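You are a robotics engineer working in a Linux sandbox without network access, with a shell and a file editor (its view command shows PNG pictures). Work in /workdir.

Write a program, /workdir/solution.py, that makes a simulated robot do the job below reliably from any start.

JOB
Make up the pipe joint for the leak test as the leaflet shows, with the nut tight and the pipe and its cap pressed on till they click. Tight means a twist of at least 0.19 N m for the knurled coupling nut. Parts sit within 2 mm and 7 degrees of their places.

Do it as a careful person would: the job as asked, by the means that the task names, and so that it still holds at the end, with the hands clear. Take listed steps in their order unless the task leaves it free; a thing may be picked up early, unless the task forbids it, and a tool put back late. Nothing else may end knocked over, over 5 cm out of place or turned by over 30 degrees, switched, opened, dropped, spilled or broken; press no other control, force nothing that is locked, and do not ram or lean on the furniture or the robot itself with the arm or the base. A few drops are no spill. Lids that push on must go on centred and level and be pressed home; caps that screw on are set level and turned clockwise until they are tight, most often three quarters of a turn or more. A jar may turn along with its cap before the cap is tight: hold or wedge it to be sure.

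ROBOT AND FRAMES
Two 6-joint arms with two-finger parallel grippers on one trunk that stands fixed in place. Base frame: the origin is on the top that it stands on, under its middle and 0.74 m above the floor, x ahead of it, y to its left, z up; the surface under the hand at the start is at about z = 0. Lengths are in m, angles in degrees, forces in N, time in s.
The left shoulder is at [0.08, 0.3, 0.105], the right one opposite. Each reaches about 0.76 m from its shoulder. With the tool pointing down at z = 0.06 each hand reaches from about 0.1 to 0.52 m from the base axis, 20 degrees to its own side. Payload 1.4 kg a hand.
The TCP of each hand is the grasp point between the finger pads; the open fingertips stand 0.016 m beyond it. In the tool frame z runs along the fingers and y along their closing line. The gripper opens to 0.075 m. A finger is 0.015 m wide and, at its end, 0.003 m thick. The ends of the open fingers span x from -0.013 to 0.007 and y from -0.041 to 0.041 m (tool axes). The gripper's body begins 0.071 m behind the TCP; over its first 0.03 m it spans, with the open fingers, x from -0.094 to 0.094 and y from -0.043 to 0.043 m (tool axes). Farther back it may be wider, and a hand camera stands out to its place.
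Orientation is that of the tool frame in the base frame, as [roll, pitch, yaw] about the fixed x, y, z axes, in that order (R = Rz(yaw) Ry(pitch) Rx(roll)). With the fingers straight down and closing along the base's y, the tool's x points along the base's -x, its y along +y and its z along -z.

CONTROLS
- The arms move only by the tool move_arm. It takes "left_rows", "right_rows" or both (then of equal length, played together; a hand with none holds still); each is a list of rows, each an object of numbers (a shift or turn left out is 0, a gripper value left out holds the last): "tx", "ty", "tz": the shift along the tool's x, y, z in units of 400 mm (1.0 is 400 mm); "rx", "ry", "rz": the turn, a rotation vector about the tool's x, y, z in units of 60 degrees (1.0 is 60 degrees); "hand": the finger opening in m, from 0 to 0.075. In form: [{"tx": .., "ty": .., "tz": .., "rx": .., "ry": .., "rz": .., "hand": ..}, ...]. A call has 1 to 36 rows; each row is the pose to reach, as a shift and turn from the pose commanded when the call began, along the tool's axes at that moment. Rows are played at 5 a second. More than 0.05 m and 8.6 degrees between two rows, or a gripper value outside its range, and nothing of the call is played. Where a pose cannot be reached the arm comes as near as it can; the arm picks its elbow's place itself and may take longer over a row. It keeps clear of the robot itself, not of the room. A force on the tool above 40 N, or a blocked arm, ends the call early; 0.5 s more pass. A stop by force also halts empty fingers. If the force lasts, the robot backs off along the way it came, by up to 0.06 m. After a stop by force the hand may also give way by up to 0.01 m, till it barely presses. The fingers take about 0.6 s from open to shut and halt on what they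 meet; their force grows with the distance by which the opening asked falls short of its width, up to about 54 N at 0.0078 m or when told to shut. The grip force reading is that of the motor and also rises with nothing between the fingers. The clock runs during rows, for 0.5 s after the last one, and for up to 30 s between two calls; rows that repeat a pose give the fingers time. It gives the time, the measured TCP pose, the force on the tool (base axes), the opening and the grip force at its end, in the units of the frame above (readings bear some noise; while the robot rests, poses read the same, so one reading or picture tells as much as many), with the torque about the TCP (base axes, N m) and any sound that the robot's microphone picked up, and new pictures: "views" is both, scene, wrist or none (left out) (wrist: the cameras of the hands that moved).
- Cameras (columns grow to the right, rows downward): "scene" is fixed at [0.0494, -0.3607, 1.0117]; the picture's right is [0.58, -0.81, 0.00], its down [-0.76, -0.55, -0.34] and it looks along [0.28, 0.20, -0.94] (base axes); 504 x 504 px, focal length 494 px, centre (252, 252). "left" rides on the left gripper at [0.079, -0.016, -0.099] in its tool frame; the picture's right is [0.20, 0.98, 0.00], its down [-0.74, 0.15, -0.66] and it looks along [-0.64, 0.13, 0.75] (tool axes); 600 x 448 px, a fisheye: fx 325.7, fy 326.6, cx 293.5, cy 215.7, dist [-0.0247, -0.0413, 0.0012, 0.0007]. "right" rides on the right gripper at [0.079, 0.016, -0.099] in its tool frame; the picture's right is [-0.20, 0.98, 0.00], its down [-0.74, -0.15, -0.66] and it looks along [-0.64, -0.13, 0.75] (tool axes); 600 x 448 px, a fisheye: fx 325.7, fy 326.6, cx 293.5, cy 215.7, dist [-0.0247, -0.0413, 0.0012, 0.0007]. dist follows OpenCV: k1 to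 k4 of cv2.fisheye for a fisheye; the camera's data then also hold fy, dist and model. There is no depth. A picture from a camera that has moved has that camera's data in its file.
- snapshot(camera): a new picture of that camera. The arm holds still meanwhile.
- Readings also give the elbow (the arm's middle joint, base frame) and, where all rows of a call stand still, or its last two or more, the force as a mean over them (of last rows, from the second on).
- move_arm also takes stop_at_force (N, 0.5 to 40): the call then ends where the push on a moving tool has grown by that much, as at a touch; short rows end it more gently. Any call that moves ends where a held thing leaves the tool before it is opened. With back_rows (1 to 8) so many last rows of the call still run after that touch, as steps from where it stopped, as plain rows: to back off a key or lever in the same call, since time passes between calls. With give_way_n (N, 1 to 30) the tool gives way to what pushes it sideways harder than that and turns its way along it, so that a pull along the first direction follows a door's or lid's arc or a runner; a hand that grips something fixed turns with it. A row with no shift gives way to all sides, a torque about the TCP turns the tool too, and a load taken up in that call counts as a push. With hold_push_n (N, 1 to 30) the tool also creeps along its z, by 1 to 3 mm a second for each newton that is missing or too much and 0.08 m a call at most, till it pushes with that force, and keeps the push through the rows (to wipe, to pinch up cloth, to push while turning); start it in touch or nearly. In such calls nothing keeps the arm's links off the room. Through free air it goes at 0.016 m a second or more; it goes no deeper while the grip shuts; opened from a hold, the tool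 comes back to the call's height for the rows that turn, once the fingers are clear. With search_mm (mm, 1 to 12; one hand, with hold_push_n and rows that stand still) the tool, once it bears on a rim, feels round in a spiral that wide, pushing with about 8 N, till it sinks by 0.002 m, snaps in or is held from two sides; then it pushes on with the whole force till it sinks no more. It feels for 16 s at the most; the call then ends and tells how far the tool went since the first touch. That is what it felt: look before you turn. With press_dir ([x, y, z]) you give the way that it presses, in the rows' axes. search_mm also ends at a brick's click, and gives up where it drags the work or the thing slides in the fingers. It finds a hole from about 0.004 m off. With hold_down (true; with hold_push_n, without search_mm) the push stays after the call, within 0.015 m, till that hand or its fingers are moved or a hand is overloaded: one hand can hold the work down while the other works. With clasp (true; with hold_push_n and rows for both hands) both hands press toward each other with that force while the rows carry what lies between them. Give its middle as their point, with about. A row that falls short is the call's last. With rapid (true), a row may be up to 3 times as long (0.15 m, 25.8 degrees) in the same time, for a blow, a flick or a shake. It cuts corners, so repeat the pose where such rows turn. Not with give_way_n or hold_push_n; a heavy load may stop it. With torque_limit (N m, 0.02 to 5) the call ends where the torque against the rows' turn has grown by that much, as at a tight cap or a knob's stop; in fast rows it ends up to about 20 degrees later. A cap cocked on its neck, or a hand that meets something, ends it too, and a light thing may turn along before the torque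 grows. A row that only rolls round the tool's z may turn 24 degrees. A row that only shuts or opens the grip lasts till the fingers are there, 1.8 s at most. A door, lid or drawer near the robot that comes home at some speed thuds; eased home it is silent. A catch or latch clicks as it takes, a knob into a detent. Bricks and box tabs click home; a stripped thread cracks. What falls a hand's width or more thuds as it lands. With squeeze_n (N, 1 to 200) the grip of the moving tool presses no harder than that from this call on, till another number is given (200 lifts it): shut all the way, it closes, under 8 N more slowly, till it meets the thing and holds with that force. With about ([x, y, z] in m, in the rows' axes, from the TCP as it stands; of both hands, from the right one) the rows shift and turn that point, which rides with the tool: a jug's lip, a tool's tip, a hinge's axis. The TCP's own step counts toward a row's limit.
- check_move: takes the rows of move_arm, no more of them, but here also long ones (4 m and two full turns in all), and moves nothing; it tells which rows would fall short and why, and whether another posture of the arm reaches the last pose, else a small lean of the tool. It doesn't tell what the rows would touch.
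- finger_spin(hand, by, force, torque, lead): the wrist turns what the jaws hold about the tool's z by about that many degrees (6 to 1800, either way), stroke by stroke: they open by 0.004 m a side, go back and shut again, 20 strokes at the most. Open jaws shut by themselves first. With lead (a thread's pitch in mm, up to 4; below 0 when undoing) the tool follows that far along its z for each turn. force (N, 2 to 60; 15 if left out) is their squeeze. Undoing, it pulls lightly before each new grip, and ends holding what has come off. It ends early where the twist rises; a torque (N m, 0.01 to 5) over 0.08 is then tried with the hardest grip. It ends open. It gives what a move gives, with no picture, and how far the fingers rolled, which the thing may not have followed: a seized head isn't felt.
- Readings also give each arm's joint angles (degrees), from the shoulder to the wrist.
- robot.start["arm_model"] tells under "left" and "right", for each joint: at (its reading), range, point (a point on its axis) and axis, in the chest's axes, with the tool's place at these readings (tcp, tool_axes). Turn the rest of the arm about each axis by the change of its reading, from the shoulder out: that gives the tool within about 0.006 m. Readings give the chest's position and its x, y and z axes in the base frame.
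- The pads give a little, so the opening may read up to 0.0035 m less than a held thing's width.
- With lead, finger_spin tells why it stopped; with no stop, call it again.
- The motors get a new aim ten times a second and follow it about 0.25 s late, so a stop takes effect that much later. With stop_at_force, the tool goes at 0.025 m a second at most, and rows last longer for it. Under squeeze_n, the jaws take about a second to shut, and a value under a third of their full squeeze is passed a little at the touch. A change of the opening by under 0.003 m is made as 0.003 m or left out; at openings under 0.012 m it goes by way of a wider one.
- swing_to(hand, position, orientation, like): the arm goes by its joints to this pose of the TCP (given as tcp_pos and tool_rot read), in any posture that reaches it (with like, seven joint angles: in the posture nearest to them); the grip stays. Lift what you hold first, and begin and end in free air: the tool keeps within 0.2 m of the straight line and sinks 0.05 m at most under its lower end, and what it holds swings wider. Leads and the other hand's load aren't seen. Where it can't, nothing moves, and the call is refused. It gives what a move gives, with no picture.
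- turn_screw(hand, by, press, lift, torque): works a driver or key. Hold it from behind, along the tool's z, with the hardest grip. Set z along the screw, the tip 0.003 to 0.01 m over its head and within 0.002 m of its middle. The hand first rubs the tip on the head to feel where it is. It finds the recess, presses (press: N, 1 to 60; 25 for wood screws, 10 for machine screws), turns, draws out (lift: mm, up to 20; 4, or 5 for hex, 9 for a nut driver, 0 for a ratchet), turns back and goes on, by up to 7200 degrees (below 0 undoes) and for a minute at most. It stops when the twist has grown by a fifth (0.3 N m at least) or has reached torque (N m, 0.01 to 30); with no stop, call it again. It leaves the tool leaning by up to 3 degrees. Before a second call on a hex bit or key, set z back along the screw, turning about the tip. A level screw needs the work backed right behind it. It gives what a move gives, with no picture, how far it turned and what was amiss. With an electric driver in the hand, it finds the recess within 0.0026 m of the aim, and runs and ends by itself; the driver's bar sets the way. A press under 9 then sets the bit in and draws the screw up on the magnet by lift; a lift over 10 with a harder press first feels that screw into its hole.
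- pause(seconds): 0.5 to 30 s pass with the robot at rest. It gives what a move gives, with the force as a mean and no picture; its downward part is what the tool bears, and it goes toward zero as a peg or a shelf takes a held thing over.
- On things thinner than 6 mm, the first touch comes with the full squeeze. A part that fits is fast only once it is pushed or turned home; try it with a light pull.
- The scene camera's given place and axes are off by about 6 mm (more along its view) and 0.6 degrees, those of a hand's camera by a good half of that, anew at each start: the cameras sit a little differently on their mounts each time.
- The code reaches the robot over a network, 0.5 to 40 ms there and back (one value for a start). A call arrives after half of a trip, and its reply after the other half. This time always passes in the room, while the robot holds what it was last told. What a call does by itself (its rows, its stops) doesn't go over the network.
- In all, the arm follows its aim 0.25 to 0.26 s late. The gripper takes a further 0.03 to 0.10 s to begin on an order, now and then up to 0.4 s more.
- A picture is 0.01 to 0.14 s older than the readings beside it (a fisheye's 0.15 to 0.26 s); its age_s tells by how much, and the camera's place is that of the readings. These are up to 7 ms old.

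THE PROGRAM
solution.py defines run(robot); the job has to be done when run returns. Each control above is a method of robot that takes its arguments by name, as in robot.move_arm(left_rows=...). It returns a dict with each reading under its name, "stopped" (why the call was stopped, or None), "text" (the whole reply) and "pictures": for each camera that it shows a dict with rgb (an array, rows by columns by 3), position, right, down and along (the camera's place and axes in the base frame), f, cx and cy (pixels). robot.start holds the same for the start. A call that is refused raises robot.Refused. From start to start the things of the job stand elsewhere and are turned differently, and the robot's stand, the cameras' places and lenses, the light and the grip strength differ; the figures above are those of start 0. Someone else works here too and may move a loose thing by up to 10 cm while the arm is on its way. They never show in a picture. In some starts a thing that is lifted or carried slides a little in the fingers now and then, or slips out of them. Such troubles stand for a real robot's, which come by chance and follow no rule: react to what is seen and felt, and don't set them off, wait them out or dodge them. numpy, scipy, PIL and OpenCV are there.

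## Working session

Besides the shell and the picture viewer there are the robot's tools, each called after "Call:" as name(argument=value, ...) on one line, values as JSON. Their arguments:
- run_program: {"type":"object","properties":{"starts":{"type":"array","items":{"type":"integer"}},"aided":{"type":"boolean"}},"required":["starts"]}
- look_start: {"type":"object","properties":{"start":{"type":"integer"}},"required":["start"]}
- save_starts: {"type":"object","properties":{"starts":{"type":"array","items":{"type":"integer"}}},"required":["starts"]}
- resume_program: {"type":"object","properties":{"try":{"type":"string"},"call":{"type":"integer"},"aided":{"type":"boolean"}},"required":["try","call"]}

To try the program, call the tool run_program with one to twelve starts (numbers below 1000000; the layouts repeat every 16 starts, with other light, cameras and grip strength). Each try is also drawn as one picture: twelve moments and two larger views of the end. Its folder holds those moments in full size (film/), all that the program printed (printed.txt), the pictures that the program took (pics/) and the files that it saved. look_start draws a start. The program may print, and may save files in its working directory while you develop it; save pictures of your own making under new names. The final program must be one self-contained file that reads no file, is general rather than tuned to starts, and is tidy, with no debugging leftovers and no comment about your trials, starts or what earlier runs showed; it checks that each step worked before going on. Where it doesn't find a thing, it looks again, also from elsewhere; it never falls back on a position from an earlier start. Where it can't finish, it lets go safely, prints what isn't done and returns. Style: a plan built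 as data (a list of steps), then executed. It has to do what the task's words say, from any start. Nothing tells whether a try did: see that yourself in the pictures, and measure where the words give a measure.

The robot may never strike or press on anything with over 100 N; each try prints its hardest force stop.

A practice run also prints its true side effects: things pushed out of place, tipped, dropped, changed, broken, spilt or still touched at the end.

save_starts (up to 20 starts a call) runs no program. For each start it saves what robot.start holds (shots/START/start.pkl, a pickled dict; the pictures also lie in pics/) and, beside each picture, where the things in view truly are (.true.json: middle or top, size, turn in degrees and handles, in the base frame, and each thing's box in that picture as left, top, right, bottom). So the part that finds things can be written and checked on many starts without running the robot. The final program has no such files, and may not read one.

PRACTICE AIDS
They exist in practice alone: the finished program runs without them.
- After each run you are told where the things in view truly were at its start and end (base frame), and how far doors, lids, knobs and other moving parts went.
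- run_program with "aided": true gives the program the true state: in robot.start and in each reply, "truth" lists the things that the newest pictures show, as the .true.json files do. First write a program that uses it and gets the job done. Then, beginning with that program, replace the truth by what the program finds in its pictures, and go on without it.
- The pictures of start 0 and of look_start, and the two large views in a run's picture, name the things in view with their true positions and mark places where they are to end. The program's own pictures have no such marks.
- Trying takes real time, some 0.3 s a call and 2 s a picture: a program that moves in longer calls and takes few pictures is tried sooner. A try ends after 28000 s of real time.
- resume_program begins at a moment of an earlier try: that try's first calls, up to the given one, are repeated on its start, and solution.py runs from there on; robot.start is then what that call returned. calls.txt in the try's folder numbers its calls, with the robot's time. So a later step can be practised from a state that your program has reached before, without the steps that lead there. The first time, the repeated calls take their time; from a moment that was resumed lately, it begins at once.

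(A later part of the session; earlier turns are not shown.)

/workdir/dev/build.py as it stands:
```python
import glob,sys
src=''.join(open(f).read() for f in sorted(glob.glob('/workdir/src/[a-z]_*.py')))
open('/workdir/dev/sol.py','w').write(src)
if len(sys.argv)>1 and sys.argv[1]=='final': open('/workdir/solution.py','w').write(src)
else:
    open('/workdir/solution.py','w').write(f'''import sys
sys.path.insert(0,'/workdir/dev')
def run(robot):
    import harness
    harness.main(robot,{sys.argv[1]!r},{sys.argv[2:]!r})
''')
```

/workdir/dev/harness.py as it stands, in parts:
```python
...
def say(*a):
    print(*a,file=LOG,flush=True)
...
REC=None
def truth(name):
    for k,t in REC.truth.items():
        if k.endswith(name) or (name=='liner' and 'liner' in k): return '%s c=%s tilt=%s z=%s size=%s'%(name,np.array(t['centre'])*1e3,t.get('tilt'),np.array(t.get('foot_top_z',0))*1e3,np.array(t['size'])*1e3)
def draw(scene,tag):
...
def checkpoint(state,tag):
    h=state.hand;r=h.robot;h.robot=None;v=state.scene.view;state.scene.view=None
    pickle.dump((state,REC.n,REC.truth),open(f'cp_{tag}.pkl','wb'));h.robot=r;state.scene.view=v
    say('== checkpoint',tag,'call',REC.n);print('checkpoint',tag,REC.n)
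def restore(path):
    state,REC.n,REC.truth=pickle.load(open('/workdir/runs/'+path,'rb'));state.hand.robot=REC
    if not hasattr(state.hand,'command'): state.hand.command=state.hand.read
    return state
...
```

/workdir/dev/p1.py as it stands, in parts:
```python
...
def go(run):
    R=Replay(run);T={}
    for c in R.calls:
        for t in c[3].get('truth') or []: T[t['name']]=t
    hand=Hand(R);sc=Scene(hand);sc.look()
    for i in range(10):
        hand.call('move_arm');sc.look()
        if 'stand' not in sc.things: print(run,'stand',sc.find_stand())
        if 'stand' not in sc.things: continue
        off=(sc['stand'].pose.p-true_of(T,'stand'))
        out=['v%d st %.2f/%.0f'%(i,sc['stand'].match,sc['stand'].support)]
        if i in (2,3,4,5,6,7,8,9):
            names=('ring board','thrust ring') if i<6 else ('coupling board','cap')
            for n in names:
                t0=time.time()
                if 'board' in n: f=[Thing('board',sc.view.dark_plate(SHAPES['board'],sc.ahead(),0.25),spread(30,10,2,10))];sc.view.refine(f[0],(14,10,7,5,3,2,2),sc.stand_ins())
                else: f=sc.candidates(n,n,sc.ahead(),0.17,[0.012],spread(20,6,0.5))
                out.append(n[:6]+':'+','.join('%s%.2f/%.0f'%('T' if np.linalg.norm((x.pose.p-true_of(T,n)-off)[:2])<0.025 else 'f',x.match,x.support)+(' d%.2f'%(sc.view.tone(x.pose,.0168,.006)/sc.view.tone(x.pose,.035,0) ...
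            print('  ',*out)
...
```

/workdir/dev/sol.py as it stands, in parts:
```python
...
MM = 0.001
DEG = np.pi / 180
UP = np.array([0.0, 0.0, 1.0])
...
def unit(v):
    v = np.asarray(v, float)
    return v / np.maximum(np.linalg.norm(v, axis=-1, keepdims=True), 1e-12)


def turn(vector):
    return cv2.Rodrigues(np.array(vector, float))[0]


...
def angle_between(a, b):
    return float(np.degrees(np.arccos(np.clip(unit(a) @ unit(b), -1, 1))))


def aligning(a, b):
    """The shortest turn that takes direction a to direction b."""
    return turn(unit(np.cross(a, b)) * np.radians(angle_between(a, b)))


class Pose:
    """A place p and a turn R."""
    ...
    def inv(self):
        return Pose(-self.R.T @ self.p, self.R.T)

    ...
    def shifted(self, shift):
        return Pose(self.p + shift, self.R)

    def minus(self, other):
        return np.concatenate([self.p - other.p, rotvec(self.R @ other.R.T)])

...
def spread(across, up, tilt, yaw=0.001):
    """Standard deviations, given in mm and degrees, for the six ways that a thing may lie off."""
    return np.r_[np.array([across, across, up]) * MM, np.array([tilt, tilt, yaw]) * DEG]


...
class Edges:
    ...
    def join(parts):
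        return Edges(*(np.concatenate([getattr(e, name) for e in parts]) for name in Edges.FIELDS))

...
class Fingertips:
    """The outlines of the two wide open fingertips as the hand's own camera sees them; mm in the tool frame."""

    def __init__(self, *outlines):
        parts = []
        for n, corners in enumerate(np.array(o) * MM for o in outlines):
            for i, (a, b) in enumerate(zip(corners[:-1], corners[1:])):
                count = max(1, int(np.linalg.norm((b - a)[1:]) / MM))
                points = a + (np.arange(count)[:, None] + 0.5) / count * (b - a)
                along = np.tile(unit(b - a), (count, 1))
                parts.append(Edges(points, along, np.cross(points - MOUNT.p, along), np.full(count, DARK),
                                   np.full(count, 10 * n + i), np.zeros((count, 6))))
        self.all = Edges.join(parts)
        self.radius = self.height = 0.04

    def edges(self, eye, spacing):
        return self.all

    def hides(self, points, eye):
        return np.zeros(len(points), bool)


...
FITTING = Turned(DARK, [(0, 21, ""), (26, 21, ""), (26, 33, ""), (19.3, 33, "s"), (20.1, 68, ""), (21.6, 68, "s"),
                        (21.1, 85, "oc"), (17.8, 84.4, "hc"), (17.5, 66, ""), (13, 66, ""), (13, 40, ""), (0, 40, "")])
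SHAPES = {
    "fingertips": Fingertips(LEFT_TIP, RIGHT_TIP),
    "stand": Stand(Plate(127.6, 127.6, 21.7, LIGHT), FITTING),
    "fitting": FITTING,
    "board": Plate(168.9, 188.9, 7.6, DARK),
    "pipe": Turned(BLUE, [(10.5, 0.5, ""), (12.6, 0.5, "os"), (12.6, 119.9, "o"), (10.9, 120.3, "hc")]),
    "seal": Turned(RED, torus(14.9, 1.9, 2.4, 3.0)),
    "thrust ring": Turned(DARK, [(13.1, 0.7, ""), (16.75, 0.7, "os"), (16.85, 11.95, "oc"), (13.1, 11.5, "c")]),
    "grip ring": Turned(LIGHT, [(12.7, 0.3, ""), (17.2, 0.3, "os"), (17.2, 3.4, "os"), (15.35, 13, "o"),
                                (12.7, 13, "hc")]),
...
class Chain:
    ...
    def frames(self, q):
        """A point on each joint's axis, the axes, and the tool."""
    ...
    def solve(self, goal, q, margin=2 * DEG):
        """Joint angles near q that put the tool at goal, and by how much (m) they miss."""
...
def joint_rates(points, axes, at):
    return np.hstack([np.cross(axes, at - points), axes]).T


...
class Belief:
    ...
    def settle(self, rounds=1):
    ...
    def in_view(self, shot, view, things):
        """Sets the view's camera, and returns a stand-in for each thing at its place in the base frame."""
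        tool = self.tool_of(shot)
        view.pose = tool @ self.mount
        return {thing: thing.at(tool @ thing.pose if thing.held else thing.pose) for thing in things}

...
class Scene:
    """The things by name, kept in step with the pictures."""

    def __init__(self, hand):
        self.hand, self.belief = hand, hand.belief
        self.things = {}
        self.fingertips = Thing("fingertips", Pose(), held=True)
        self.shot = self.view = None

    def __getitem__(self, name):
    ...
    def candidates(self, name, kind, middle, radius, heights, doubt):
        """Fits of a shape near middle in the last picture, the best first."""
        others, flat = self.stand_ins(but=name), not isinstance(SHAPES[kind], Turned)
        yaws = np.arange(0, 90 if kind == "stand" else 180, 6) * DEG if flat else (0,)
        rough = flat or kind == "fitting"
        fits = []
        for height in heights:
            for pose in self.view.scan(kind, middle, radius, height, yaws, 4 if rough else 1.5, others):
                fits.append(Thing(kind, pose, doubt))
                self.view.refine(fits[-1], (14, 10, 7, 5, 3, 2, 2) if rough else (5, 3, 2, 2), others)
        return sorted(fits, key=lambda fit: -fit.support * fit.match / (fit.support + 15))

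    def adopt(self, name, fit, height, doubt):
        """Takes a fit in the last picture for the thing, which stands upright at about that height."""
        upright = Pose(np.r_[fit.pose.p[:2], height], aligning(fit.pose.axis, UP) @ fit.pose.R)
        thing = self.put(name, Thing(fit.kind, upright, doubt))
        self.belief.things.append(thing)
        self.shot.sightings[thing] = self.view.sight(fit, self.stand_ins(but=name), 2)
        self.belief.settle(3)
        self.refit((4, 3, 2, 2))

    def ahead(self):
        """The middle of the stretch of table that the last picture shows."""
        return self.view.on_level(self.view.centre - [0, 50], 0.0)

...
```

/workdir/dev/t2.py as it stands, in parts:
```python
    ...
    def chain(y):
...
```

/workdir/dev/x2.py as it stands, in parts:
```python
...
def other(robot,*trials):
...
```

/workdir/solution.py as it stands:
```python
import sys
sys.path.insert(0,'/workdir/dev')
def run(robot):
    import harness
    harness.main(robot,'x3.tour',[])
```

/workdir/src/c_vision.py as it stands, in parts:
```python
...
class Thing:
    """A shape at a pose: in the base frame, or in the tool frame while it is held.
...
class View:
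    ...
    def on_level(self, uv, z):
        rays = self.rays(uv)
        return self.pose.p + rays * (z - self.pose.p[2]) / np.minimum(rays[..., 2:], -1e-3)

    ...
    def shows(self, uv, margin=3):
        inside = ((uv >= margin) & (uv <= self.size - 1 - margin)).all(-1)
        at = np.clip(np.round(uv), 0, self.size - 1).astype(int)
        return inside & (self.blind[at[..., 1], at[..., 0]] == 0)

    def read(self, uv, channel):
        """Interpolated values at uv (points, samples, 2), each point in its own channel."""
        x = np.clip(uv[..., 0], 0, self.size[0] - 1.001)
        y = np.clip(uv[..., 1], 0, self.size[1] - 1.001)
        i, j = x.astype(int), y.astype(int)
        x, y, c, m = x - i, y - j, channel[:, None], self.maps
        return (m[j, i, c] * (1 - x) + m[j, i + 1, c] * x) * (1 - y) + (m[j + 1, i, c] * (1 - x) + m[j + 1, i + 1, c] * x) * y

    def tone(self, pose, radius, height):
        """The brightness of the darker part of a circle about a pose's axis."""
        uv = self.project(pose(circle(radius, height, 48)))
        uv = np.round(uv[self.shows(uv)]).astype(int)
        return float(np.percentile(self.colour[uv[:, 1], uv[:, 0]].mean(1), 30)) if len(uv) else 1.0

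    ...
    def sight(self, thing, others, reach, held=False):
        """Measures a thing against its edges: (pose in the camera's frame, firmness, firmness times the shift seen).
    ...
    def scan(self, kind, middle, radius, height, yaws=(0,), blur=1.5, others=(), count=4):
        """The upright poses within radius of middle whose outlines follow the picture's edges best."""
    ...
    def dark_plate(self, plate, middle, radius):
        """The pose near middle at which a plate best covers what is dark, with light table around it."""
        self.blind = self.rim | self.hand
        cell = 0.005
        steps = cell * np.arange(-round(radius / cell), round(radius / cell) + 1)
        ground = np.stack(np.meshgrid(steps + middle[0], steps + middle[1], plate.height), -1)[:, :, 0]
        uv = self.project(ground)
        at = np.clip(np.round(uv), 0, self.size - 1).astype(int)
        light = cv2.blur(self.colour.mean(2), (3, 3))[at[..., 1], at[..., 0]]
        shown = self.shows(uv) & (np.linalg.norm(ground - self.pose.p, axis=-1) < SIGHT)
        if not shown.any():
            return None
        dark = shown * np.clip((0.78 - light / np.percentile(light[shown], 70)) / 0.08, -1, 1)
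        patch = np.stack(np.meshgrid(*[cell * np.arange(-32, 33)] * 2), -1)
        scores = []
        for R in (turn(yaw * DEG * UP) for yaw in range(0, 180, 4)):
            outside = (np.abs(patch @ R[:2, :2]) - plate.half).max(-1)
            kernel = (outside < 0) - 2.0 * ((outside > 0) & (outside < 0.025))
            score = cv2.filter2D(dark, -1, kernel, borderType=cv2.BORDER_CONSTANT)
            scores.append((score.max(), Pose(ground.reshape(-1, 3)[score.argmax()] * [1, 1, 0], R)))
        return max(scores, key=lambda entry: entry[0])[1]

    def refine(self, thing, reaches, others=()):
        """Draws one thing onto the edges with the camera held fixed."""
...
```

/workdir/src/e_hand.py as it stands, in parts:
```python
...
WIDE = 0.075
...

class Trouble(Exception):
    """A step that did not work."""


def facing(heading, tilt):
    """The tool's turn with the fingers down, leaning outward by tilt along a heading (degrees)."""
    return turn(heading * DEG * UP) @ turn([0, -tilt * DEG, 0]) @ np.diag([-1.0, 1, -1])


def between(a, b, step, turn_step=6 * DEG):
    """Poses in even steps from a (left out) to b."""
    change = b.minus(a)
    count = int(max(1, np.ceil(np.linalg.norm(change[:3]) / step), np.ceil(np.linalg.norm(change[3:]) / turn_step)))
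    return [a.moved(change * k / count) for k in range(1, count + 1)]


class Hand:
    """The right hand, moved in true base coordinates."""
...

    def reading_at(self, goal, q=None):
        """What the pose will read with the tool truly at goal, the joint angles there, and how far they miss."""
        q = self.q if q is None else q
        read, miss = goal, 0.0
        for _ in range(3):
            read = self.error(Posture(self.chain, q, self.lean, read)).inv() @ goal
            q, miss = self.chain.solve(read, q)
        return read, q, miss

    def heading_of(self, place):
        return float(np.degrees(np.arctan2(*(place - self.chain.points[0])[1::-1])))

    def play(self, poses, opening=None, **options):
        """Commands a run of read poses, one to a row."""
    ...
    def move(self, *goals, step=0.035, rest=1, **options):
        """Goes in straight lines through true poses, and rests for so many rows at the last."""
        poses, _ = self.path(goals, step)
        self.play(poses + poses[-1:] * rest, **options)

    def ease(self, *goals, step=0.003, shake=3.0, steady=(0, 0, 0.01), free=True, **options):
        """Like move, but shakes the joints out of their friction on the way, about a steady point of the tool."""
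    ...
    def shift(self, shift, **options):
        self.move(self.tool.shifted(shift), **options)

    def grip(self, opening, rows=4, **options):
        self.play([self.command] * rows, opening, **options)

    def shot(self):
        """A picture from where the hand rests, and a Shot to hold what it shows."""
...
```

```bash
cd /workdir/src; cat > f_scene.py <<'EOF'


# ---------------------------------------------------------------- finding the things

REACHES = (12, 8, 5, 3, 2, 2)
BOARD_TOP = 0.008
RING_SEATS = np.array([[x, y, 0] for x in (-40, 40) for y in (-45, 45)]) * MM
LEAST_MATCH = {"stand": 0.55, "thrust ring": 0.45}


class Scene:
    """The things by name, kept in step with the pictures."""

    def __init__(self, hand):
        self.hand, self.belief = hand, hand.belief
        self.things = {}
        self.fingertips = Thing("fingertips", Pose(), held=True)
        self.shot = self.view = None

    def __getitem__(self, name):
        return self.things[name]

    def __contains__(self, name):
        return name in self.things

    def put(self, name, thing):
        self.drop(name)
        self.things[name] = thing
        return thing

    def drop(self, name):
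        """Forgets where a thing is; what earlier pictures of it tell about the arm is kept."""
        thing = self.things.pop(name, None)
        if thing in self.belief.things and sum(thing in shot.sightings for shot in self.belief.shots) < 2:
            self.belief.things.remove(thing)

    def loosen(self, names, doubt):
        for name in names:
            if name in self and not self[name].held:
                self.put(name, Thing(self[name].kind, self[name].pose, doubt))

    def pose_of(self, name):
        thing = self.things[name]
        return self.hand.tool @ thing.pose if thing.held else thing.pose

    def look(self):
        self.shot, self.view = self.hand.shot()
        self.refit()

    def refit(self, reaches=REACHES):
        things = list(self.things.values()) + [self.fingertips] * (self.hand.opening > WIDE - MM)
        self.belief.fit(self.shot, self.view, things, reaches)

    def sees(self, name):
        """Whether the last picture shows the thing where it is thought to be."""
        return name in self and shows_well(self[name])

    def posts(self, but=None):
        """What stands about, as rows of x, y, radius and top."""
        rows = []
        for name, thing in self.things.items():
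            place = thing.pose.p
            if name == but or thing.held:
                continue
            if name == "stand":
                rows += [(*place[:2], FITTING.radius, FITTING.height), (*place[:2], 0.08, thing.shape.plate.height)]
            elif name == "ring board":
                rows += [(*seat[:2], 0.0155, 0.024) for seat in thing.pose(RING_SEATS)
                         if but not in self or np.linalg.norm((seat - self[but].pose.p)[:2]) > 0.012]
            elif isinstance(thing.shape, Turned):
                rows.append((*place[:2], thing.shape.radius, place[2] + thing.shape.height))
        return np.array(rows).reshape(-1, 4)

    def stand_ins(self, but=None):
        placed = self.belief.in_view(self.shot, self.view, self.things.values())
        return [placed[thing] for name, thing in self.things.items() if name != but]

    def candidates(self, name, kind, middle, radius, height, doubt):
        """Fits of a shape near middle in the last picture, the best first."""
        others, rough = self.stand_ins(but=name), kind in ("stand", "fitting")
        yaws = np.arange(0, 90, 6) * DEG if kind == "stand" else (0,)
        fits = [Thing(kind, pose, doubt)
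                for pose in self.view.scan(kind, middle, radius, height, yaws, 4 if rough else 1.5, others)]
        for fit in fits:
            self.view.refine(fit, (14, 10, 7, 5, 3, 2, 2) if rough else (5, 3, 2, 2), others)
        return sorted(fits, key=lambda fit: -fit.support * fit.match / (fit.support + 15))

    def adopt(self, name, fit, height, doubt):
        """Takes a fit in the last picture for the thing, which stands upright at about that height."""
        upright = Pose(np.r_[fit.pose.p[:2], height], aligning(fit.pose.axis, UP) @ fit.pose.R)
        thing = self.put(name, Thing(fit.kind, upright, doubt))
        self.belief.things.append(thing)
        self.shot.sightings[thing] = self.view.sight(fit, self.stand_ins(but=name), 2)
        self.belief.settle(3)
        self.refit((4, 3, 2, 2))

    def ahead(self):
        """The middle of the stretch of table that the last picture shows."""
        return self.view.on_level(self.view.centre - [0, 50], 0.0)

    def find(self, name):
        """Seeks a thing all over the last picture."""
        self.drop(name)
        if name == "stand":
            self._find_stand()
        elif name.endswith("board"):
            self._find_board(name)
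        else:
            self._find_part(name)
        return name in self

    def _find_stand(self):
        for fitting in self.candidates("stand", "fitting", self.ahead(), 0.2, 0, spread(30, 20, 5))[:2]:
            fits = self.candidates("stand", "stand", fitting.pose.p, 0.01, fitting.pose.p[2], spread(30, 20, 5, 10))
            if fits and shows_well(fits[0], 60):
                return self.adopt("stand", fits[0], 0.0, spread(100, 0.3, 0.1, 20))

    def _find_board(self, name):
        fit = Thing("board", self.view.dark_plate(SHAPES["board"], self.ahead(), 0.25), spread(30, 10, 2, 10))
        self.view.refine(fit, (14, 10, 7, 5, 3, 2, 2), self.stand_ins())
        taken = any(np.linalg.norm(thing.pose.p - fit.pose.p) < 0.13 for thing in self.things.values()
                    if thing.kind in ("board", "stand"))
        if fit.match > 0.8 and fit.support > 50 and not taken:
            self.adopt(name, fit, 0.0, spread(100, 0.3, 0.1, 20))

    def _find_part(self, name):
        others = [thing for thing in self.things.values() if thing.kind != "board" and not thing.held]
        for fit in self.candidates(name, name, self.ahead(), 0.2, 0.012, spread(20, 6, 0.5)):
            taken = any(np.linalg.norm((other.pose.p - fit.pose.p)[:2]) < fit.shape.radius + 0.008 for other in others)
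            pale = name == "thrust ring" and self.view.tone(fit.pose, 0.0168, 0.006) > 0.38 * self.view.tone(fit.pose, 0.035, 0)
            if shows_well(fit, 25) and -0.01 < fit.pose.p[2] < 0.032 and not taken and not pale:
                return self.adopt(name, fit, 0.012, spread(100, 6, 0.3))


def shows_well(thing, support=15):
    return thing.match > LEAST_MATCH.get(thing.kind, 0.65) and thing.support > support
EOF
python - <<'EOF'
s=open('c_vision.py').read()
s=s.replace('''        if not shown.any():
            return None
        dark = shown * np.clip((0.78 - light / np.percentile(light[shown], 70)) / 0.08, -1, 1)''','''        dark = shown * np.clip((0.78 - light / np.percentile(np.r_[light[shown], 1], 70)) / 0.08, -1, 1)''')
open('c_vision.py','w').write(s)
s=open('e_hand.py').read()
s=s.replace('''

class Trouble''','''STIFFNESS = np.array([80.0, 80, 80, 10, 10, 10])


class Trouble''',1)
s=s.replace('''    def grip(self, opening''','''    def loaded(self, rest, force):
        """The command under which the tool stays at the read pose rest and bears down with that force."""
        q, _ = self.chain.solve(rest, self.q, 0)
        points, axes, tool = self.chain.frames(q)
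        return self.chain.frames(q - force * joint_rates(points, axes, tool.p)[2] / STIFFNESS)[2]

    def grip(self, opening''')
s=s.replace('''    def reading_at(self, goal, q=None):''','''    def reading_at(self, goal, q=None, margin=2 * DEG):''').replace("q, miss = self.chain.solve(read, q)\n","q, miss = self.chain.solve(read, q, margin)\n")
open('e_hand.py','w').write(s)
EOF
cat > g_job.py <<'EOF'


# ---------------------------------------------------------------- handling the parts

class Part:
    """How a part is held: its width, and the height on it that comes to lie depth beyond the TCP; all in mm."""

    def __init__(self, board, width, height, depth):
        self.board = board
        self.width, self.height, self.depth = width * MM, height * MM, depth * MM


PARTS = {
    "pipe": Part("coupling board", 25, 100, 4),
    "nut": Part("coupling board", 54, 24, 9),
    "cap": Part("coupling board", 38.8, 22, 5),
    "seal": Part("ring board", 34, 3, 4.5),
    "grip ring": Part("ring board", 34.4, 2, 5),
    "liner": Part("ring board", 24.4, 26, 11),
    "thrust ring": Part("ring board", 33.7, 6, 7),
}
# Where the hand goes to look: heading, distance from the arm's base, height and tilt.
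LOOKOUTS = {
    "stand": [(17, 0.22, 0.2, 12), (-5, 0.22, 0.2, 12), (40, 0.24, 0.2, 12), (15, 0.3, 0.2, 20)],
    "ring board": [(51, 0.31, 0.2, 15), (58, 0.35, 0.18, 18), (43, 0.36, 0.19, 18), (68, 0.3, 0.2, 15),
                   (33, 0.3, 0.2, 15), (50, 0.44, 0.18, 28), (50, 0.22, 0.2, 12)],
    "coupling board": [(-28, 0.23, 0.2, 12), (-36, 0.26, 0.2, 15), (-18, 0.27, 0.2, 15), (-50, 0.25, 0.2, 15),
                       (-5, 0.24, 0.2, 12), (-28, 0.36, 0.2, 22)],
}
SOCKET_TOP, PIPE_SEAT, PIPE_LENGTH = 0.085, 0.040, 0.120
TIP = 0.018
FINGER = np.array([(x, y, z) for z, back, y in ((18, -13, 3), (8, -20, 5), (-2, -26, 7), (-12, -33, 9), (-40, -48, 25))
                   for x in np.linspace(back, 7, 4) for y in (0, y)]) * MM
BODY = np.array([(x, y, -71) for x in np.linspace(-94, 94, 11) for y in (-43, -15, 15, 43)]) * MM


def gap(points, posts):
    """The least distance between points and upright posts."""
    across = np.linalg.norm(points[:, None, :2] - posts[:, :2], axis=-1) - posts[:, 2]
    return np.maximum(across, points[:, 2:] - posts[:, 3]).min(initial=1.0)


class Job:
    def __init__(self, robot):
        self.hand = Hand(robot)
        self.scene = Scene(self.hand)
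        self.fitted, self.held = [], None

    # ---- getting about

    def travel(self, goal, **options):
        """Goes to a pose, over whatever stands in the way."""
        hand, posts = self.hand, self.scene.posts()
        start = hand.tool
        hang = max(TIP, start.p[2] - self.scene.pose_of(self.held).p[2]) if self.held else TIP
        route = [start] + between(start, goal, 0.03)
        raised = []
        for pose in route:
            near = np.maximum(np.linalg.norm(pose.p[:2] - posts[:, :2], axis=1) - posts[:, 2] - 0.06, 0)
            floor = (posts[:, 3] - 1.2 * near).max(initial=0.02) + hang + 0.014
            raised.append(pose.shifted(max(0, floor - pose.p[2]) * UP))
        hand.move(*raised, goal, views="wrist", **options)

    def lookout(self, heading, distance, height, tilt):
        base = self.hand.chain.points[0] * [1, 1, 0]
        return Pose(base + turn(heading * DEG * UP) @ [distance, 0, height], facing(heading, tilt))

    def beside(self, place, back, height, tilt, swing=0):
        heading = self.hand.heading_of(place) + swing
        return Pose(place * [1, 1, 0] + turn(heading * DEG * UP) @ [-back, 0, height], facing(heading, tilt))

    def look_from(self, goal):
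        self.travel(goal)
        self.scene.look()

    # ---- finding

    def find_stand(self):
        hand, scene = self.hand, self.scene
        scene.look()
        hand.move(hand.tool.shifted(0.06 * UP), opening=WIDE)
        for lookout in LOOKOUTS["stand"]:
            self.look_from(self.lookout(*lookout))
            if scene.find("stand"):
                for view in ((0.03, 0.16, 10), (0.02, 0.15, 28), (0.02, 0.15, 15, 35)):
                    self.look_from(self.beside(scene["stand"].pose.p, *view))
                if scene.sees("stand"):
                    return
        raise Trouble("the stand was not found")

    def locate(self, name):
        """Finds a part afresh, together with its board and the parts that are still on it."""
        scene, board = self.scene, PARTS[name].board
        names = [board] + [n for n, part in PARTS.items() if part.board == board and n not in self.fitted]
        for n in names:
            scene.drop(n)
        for count, lookout in enumerate(LOOKOUTS[board]):
            self.look_from(self.lookout(*lookout))
            for n in names:
                if n not in scene or (scene[n].support > 5 and not scene.sees(n) and scene[n].match < 0.4):
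                    scene.find(n)
            if name in scene and count >= (1 if all(n in scene for n in names) else 2):
                return
        if name not in scene:
            raise Trouble(f"the {name} was not found")

    # ---- picking up

    def gripping(self, name, foot, swing, tilt, floor=-1.0):
        """The tool's pose for holding a part that stands at foot, with the fingertips clear of the floor."""
        part = PARTS[name]
        R = facing(self.hand.heading_of(foot) + swing, tilt)
        pose = Pose(foot + part.height * UP - part.depth * R[:, 2], R)
        return pose.shifted(max(0, floor + 0.002 - pose(FINGER)[:, 2].min()) * UP)

    def room(self, name):
        return min(WIDE, PARTS[name].width + 0.014)

    def grasp_pose(self, name, swing, tilt):
        foot = self.scene[name].pose.p
        return self.gripping(name, foot, swing, tilt, BOARD_TOP if foot[2] > BOARD_TOP / 2 else 0.0)

    def choose_grip(self, name, tried):
        """The swing and tilt that keep the hand clear of other things and reach both the part and the joint."""
        hand, posts = self.hand, self.scene.posts(but=name)
        points = np.vstack([BODY] + [(FINGER + [0, opening / 2, 0]) * [1, side, 1]
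                                     for opening in (self.room(name), PARTS[name].width) for side in (-1, 1)])
        mouth = self.scene["stand"].pose((SOCKET_TOP if name == "pipe" else PIPE_SEAT + PIPE_LENGTH) * UP)
        options = []
        for tilt in range(15, 46, 5):
            above = hand.reading_at(self.gripping(name, mouth + 0.012 * UP, 0, tilt), margin=4 * DEG)[2]
            for swing in range(-75, 76, 15):
                tight = max(0, 0.007 - gap(self.grasp_pose(name, swing, tilt)(points), posts))
                cost = tilt / 10 + abs(swing) / 25 + tight / MM + above / MM + 3 * sum(abs(swing - s) < 20 for s in tried)
                options.append((cost, swing, tilt))
        best = (np.inf,)
        for cost, swing, tilt in sorted(options):
            if cost < best[0]:
                miss = hand.reading_at(self.grasp_pose(name, swing, tilt).shifted(0.02 * UP), margin=4 * DEG)[2]
                best = min(best, (cost + miss / MM, swing, tilt))
        return best[1:]

    def straddle(self, name, swing, tilt):
        """Brings the open fingers down around a part; says whether it was there."""
        hand, scene = self.hand, self.scene
        top = scene[name].shape.height - PARTS[name].height + 0.02
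        self.look_from(self.grasp_pose(name, swing, tilt).shifted((top + 0.02) * UP))
        if not scene.sees(name):
            return False
        hand.ease(self.grasp_pose(name, swing, tilt).shifted(top * UP), step=0.008, opening=self.room(name), views="wrist")
        scene.look()
        if not scene.sees(name):
            return False
        for _ in range(3):
            hand.ease(self.grasp_pose(name, swing, tilt), step=0.004, views="wrist")
            scene.look()
            miss = self.grasp_pose(name, swing, tilt).minus(hand.tool)
            if np.abs(miss[:3]).max() < 0.8 * MM:
                break
        return scene.sees(name) and np.abs(miss[:3]).max() < 2.5 * MM

    def take_along(self, name):
        """From now on the part is thought to lie midway between the fingers."""
        local = self.hand.tool.inv() @ self.scene[name].pose
        axis, pinch = unit(local.axis * [1, 0, 1]), local(PARTS[name].height * UP) * [1, 0, 1]
        self.held = name
        self.hold_at(Pose(pinch - axis * PARTS[name].height, aligning(local.axis, axis) @ local.R), 0.7, 1.0)

    def hold_at(self, local, slide, pivot):
        doubt = np.r_[np.array([slide, 0.3, slide]) * MM, np.array([0.5, pivot, 0.5]) * DEG]
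        self.scene.put(self.held, Thing(self.held, local, doubt, True, local(PARTS[self.held].height * UP)))

    def look_at_held(self):
        """Looks anew at how the part lies in the fingers; says whether it is still there."""
        self.hold_at(self.scene[self.held].pose, 1.5, 3.0)
        self.scene.look()
        return self.scene[self.held].match > 0.4

    def close_on(self, name):
        if name == "seal":
            self.hand.grip(0.033)
        else:
            self.hand.grip(0)

    def pick(self, name):
        hand, scene, tried = self.hand, self.scene, []
        for _ in range(5):
            if name not in scene:
                self.locate(name)
            swing, tilt = self.choose_grip(name, tried)
            if self.straddle(name, swing, tilt):
                self.close_on(name)
                self.take_along(name)
                hand.ease(hand.tool.shifted(0.026 * UP), step=0.003, shake=2, views="wrist")
                scene.loosen([n for n in scene.things if n != "stand" and n not in self.fitted], spread(2, 0.5, 0.2, 1))
                if self.look_at_held():
                    return
            tried.append(swing)
            self.held = None
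            scene.drop(name)
            hand.grip(self.room(name))
            hand.shift(0.03 * UP, step=0.01)
            hand.grip(WIDE)
        raise Trouble(f"the {name} could not be picked up")

    # ---- setting on

    def aim(self, onto, height, offset=(0, 0)):
        """The tool's pose that puts the held part's foot at that height on the axis of another thing."""
        local, base = self.scene[self.held].pose, self.scene[onto].pose
        heading = self.hand.heading_of(base.p)
        R = facing(heading, np.degrees(np.arctan2(-local.axis[0], -local.axis[2])))
        R = aligning(R @ local.axis, base.axis) @ R
        return Pose(base(height * UP) + turn(heading * DEG * UP) @ [*offset, 0] - R @ local.p, R)

    def foot_on(self, onto):
        """Where the held part's foot is, in another thing's frame."""
        return (self.scene[onto].pose.inv() @ self.scene.pose_of(self.held)).p

    def thread(self, onto, mouth, depth):
        """Carries the held part to a mouth at that height on another thing, and lowers it by depth."""
        hand, scene = self.hand, self.scene
        self.travel(self.aim(onto, mouth + 0.014))
        if not self.look_at_held():
            raise Trouble(f"the {self.held} slipped out")
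        for offset in np.array([(0, 0), (1.2, 0), (-1.2, 0), (0, 1), (0, -1), (2.4, 0), (-2.4, 0)]) * MM:
            for _ in range(3):
                hand.ease(self.aim(onto, mouth + 0.003, offset), steady=scene[self.held].pose.p, views="wrist")
                scene.look()
                if np.linalg.norm(self.aim(onto, mouth, offset).minus(hand.tool)[:2]) < 0.5 * MM:
                    break
            hand.ease(self.aim(onto, mouth - 0.006, offset), step=0.0015, steady=scene[self.held].pose.p, free=False, views="wrist")
            self.look_at_held()
            if self.foot_on(onto)[2] < mouth - 0.003:
                break
            hand.move(self.aim(onto, mouth + 0.005), step=0.004, views="wrist")
            self.look_at_held()
        else:
            raise Trouble(f"the {self.held} would not go on")
        hand.ease(self.aim(onto, mouth - depth), step=0.004, shake=2, steady=scene[self.held].pose.p, free=False, views="wrist")
        self.look_at_held()

    def press(self):
        """Presses the held part down till it clicks."""
        hand = self.hand
        hand.sounds = ""
        for force in (3, 6, 10, 15, 20, 25, 30, 34):
            rest = hand.read if force == 3 else Pose(np.r_[rest.p[:2], hand.read.p[2]], rest.R)
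            hand.play(between(hand.command, hand.loaded(rest, force), 0.003, 1 * DEG) + [hand.loaded(rest, force)])
            if hand.sounds:
                break
        hand.play(between(hand.command, Pose(np.r_[rest.p[:2], hand.read.p[2]], rest.R), 0.005, 2 * DEG))
        return hand.sounds

    def let_go(self, onto):
        hand, scene, name = self.hand, self.scene, self.held
        hand.grip(min(WIDE, PARTS[name].width + 0.02))
        self.held = None
        scene.drop(name)
        self.fitted.append(name)

    def view_joint(self):
        self.look_from(self.beside(self.scene["stand"].pose.p, 0.03, 0.2, 15))

    def fit_pipe(self):
        self.pick("pipe")
        self.thread("stand", SOCKET_TOP, SOCKET_TOP - PIPE_SEAT)
        self.press()
        self.let_go("stand")
        self.scene.put("pipe", Thing("pipe", self.scene["stand"].pose.shifted(PIPE_SEAT * UP), spread(0.4, 2, 0.6)))
        self.view_joint()

    def fit_ring(self, name, depth):
        self.pick(name)
        self.thread("pipe", PIPE_LENGTH, depth)
        self.let_go("pipe")
        self.view_joint()


PLAN = [
    ("find the stand", Job.find_stand, ()),
    ("press the pipe into the socket", Job.fit_pipe, ()),
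    ("put the seal over the pipe", Job.fit_ring, ("seal", 0.055)),
    ("put the thrust ring over the pipe", Job.fit_ring, ("thrust ring", 0.06)),
    ("put the grip ring over the pipe", Job.fit_ring, ("grip ring", 0.055)),
    ("put the nut over the pipe", Job.fit_ring, ("nut", 0.08)),
]
EOF
cd ../dev; cat > j.py <<'EOF'
"""Runs the plan with logging: j.go FIRST LAST [checkpoint]"""
from harness import *
import harness as H
SHORT={'pipe':'marked pipe','nut':'knurled coupling nut','cap':'push-on cap','liner':'pipe liner','seal':'rubber seal'}
def tt(name):
    t=H.REC.truth.get(SHORT.get(name,name))
    return '' if t is None else 'T(%.0f %.0f z%.0f t%d y%.0f)'%(t['centre'][0]*1e3,t['centre'][1]*1e3,t['foot_top_z'][0]*1e3,t['tilt'],t['yaw'])
JOB=None
def hook():
    if hasattr(Scene,'_hooked'): return
    Scene._hooked=True
    look=Scene.look
    def look2(sc):
        look(sc);j=JOB
        extra=''
        if j and j.held and j.held in sc:
            onto='stand' if j.held=='pipe' else 'pipe';l=sc[j.held].pose
            extra='HELD %s loc %s tilt %.1f foot %s %s'%(j.held,l(PARTS[j.held].height*UP)*1e3,angle_between(sc.pose_of(j.held).axis,UP),j.foot_on(onto)*1e3 if onto in sc else '',tt(j.held))
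        say('    look',' '.join(f'{n[:6]}:{t.match:.2f}/{t.support:.0f}' for n,t in sc.things.items() if t.support>3 and t.kind!='board'),extra)
        draw(sc,'')
    Scene.look=look2
    def wrap(cls,name):
        f=getattr(cls,name)
        def g(s,*a,**k):
            r=f(s,*a,**k);say('  >',name,*[x for x in a if isinstance(x,(str,int,float))],'->',r if not isinstance(r,Pose) else '');return r
        setattr(cls,name,g)
    for n in ('find',): wrap(Scene,n)
    for n in ('choose_grip','straddle','press','pick'): wrap(Job,n)
def start(robot,cp=None):
    global JOB
    hook()
    JOB=restore(cp) if cp else Job(robot)
    return JOB
def go(robot,first='0',last='99',cp=None):
    job=start(robot,cp)
    for k,(text,fn,args) in enumerate(PLAN):
        if int(first)<=k<=int(last):
            say('=====',k,text)
            try: fn(job,*args)
            except Trouble as e:
                print('TROUBLE',k,e);say('TROUBLE',e);return
            say('   ',*[n+tt(n) for n in job.fitted]);checkpoint(job,str(k))
EOF
python build.py j.go 0 5; cat > lg.sh <<'EOF'
cd /workdir/runs; d=${1:-$(ls | tail -1)}; echo $d; sed "s/'views': 'wrist'//; s/move_arm/mv/; s/size=[^]]*]//g; s/ T \[[^]]*\]//; s/ {} / /; s/  */ /g; s/; the commanded pose is now the measured one//" $d/log.txt
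EOF
```

```text
(no output)
```

Call:
run_program(starts=[2], aided=true)

```text
start 2: the program ran to its end; ended at 231 s after 82 calls; force stops 0; side effects: cf seal is still touched; cf thrust is still touched; picture: runs/022_start2/film.png
truly, at the start (base frame, m): fitting stand middle [0.38, -0.2, 0.043], turned -90.0 degrees; rubber seal middle [0.35, 0.04, 0.023], turned -90.0 degrees; thrust ring middle [0.35, 0.12, 0.022], turned -90.0 degrees; grip ring middle [0.44, 0.04, 0.023], turned -90.0 degrees; pipe liner middle [0.402, 0.117, 0.022], turned -114.0 degrees; marked pipe middle [0.449, -0.509, 0.068], turned -89.0 degrees; knurled coupling nut middle [0.358, -0.436, 0.029], turned -89.0 degrees; push-on cap middle [0.37, -0.517, 0.031], turned 31.0 degrees; coupling board middle [0.399, -0.47, 0.014], turned -89.0 degrees; ring board middle [0.395, 0.08, 0.012], turned -90.0 degrees
truly, at the end (base frame, m): fitting stand middle [0.38, -0.2, 0.043], turned -90.0 degrees; rubber seal middle [0.366, -0.2, 0.16], turned -117.0 degrees; thrust ring middle [0.364, -0.201, 0.171], turned -143.0 degrees; grip ring middle [0.44, 0.04, 0.023], turned -90.0 degrees; pipe liner middle [0.402, 0.117, 0.022], turned -114.0 degrees; marked pipe middle [0.367, -0.2, 0.1], turned -40.0 degrees; knurled coupling nut middle [0.358, -0.436, 0.029], turned -89.0 degrees; push-on cap middle [0.37, -0.516, 0.031], turned 31.0 degrees; ring board middle [0.395, 0.08, 0.012], turned -90.0 degrees; pipe joint leaflet middle [0.626, -0.212, 0.133], turned -91.0 degrees; coupling board middle [0.399, -0.47, 0.014], turned -89.0 degrees
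checkpoint 0 5
checkpoint 1 26
checkpoint 2 41
TROUBLE 3 the thrust ring would not go on
```

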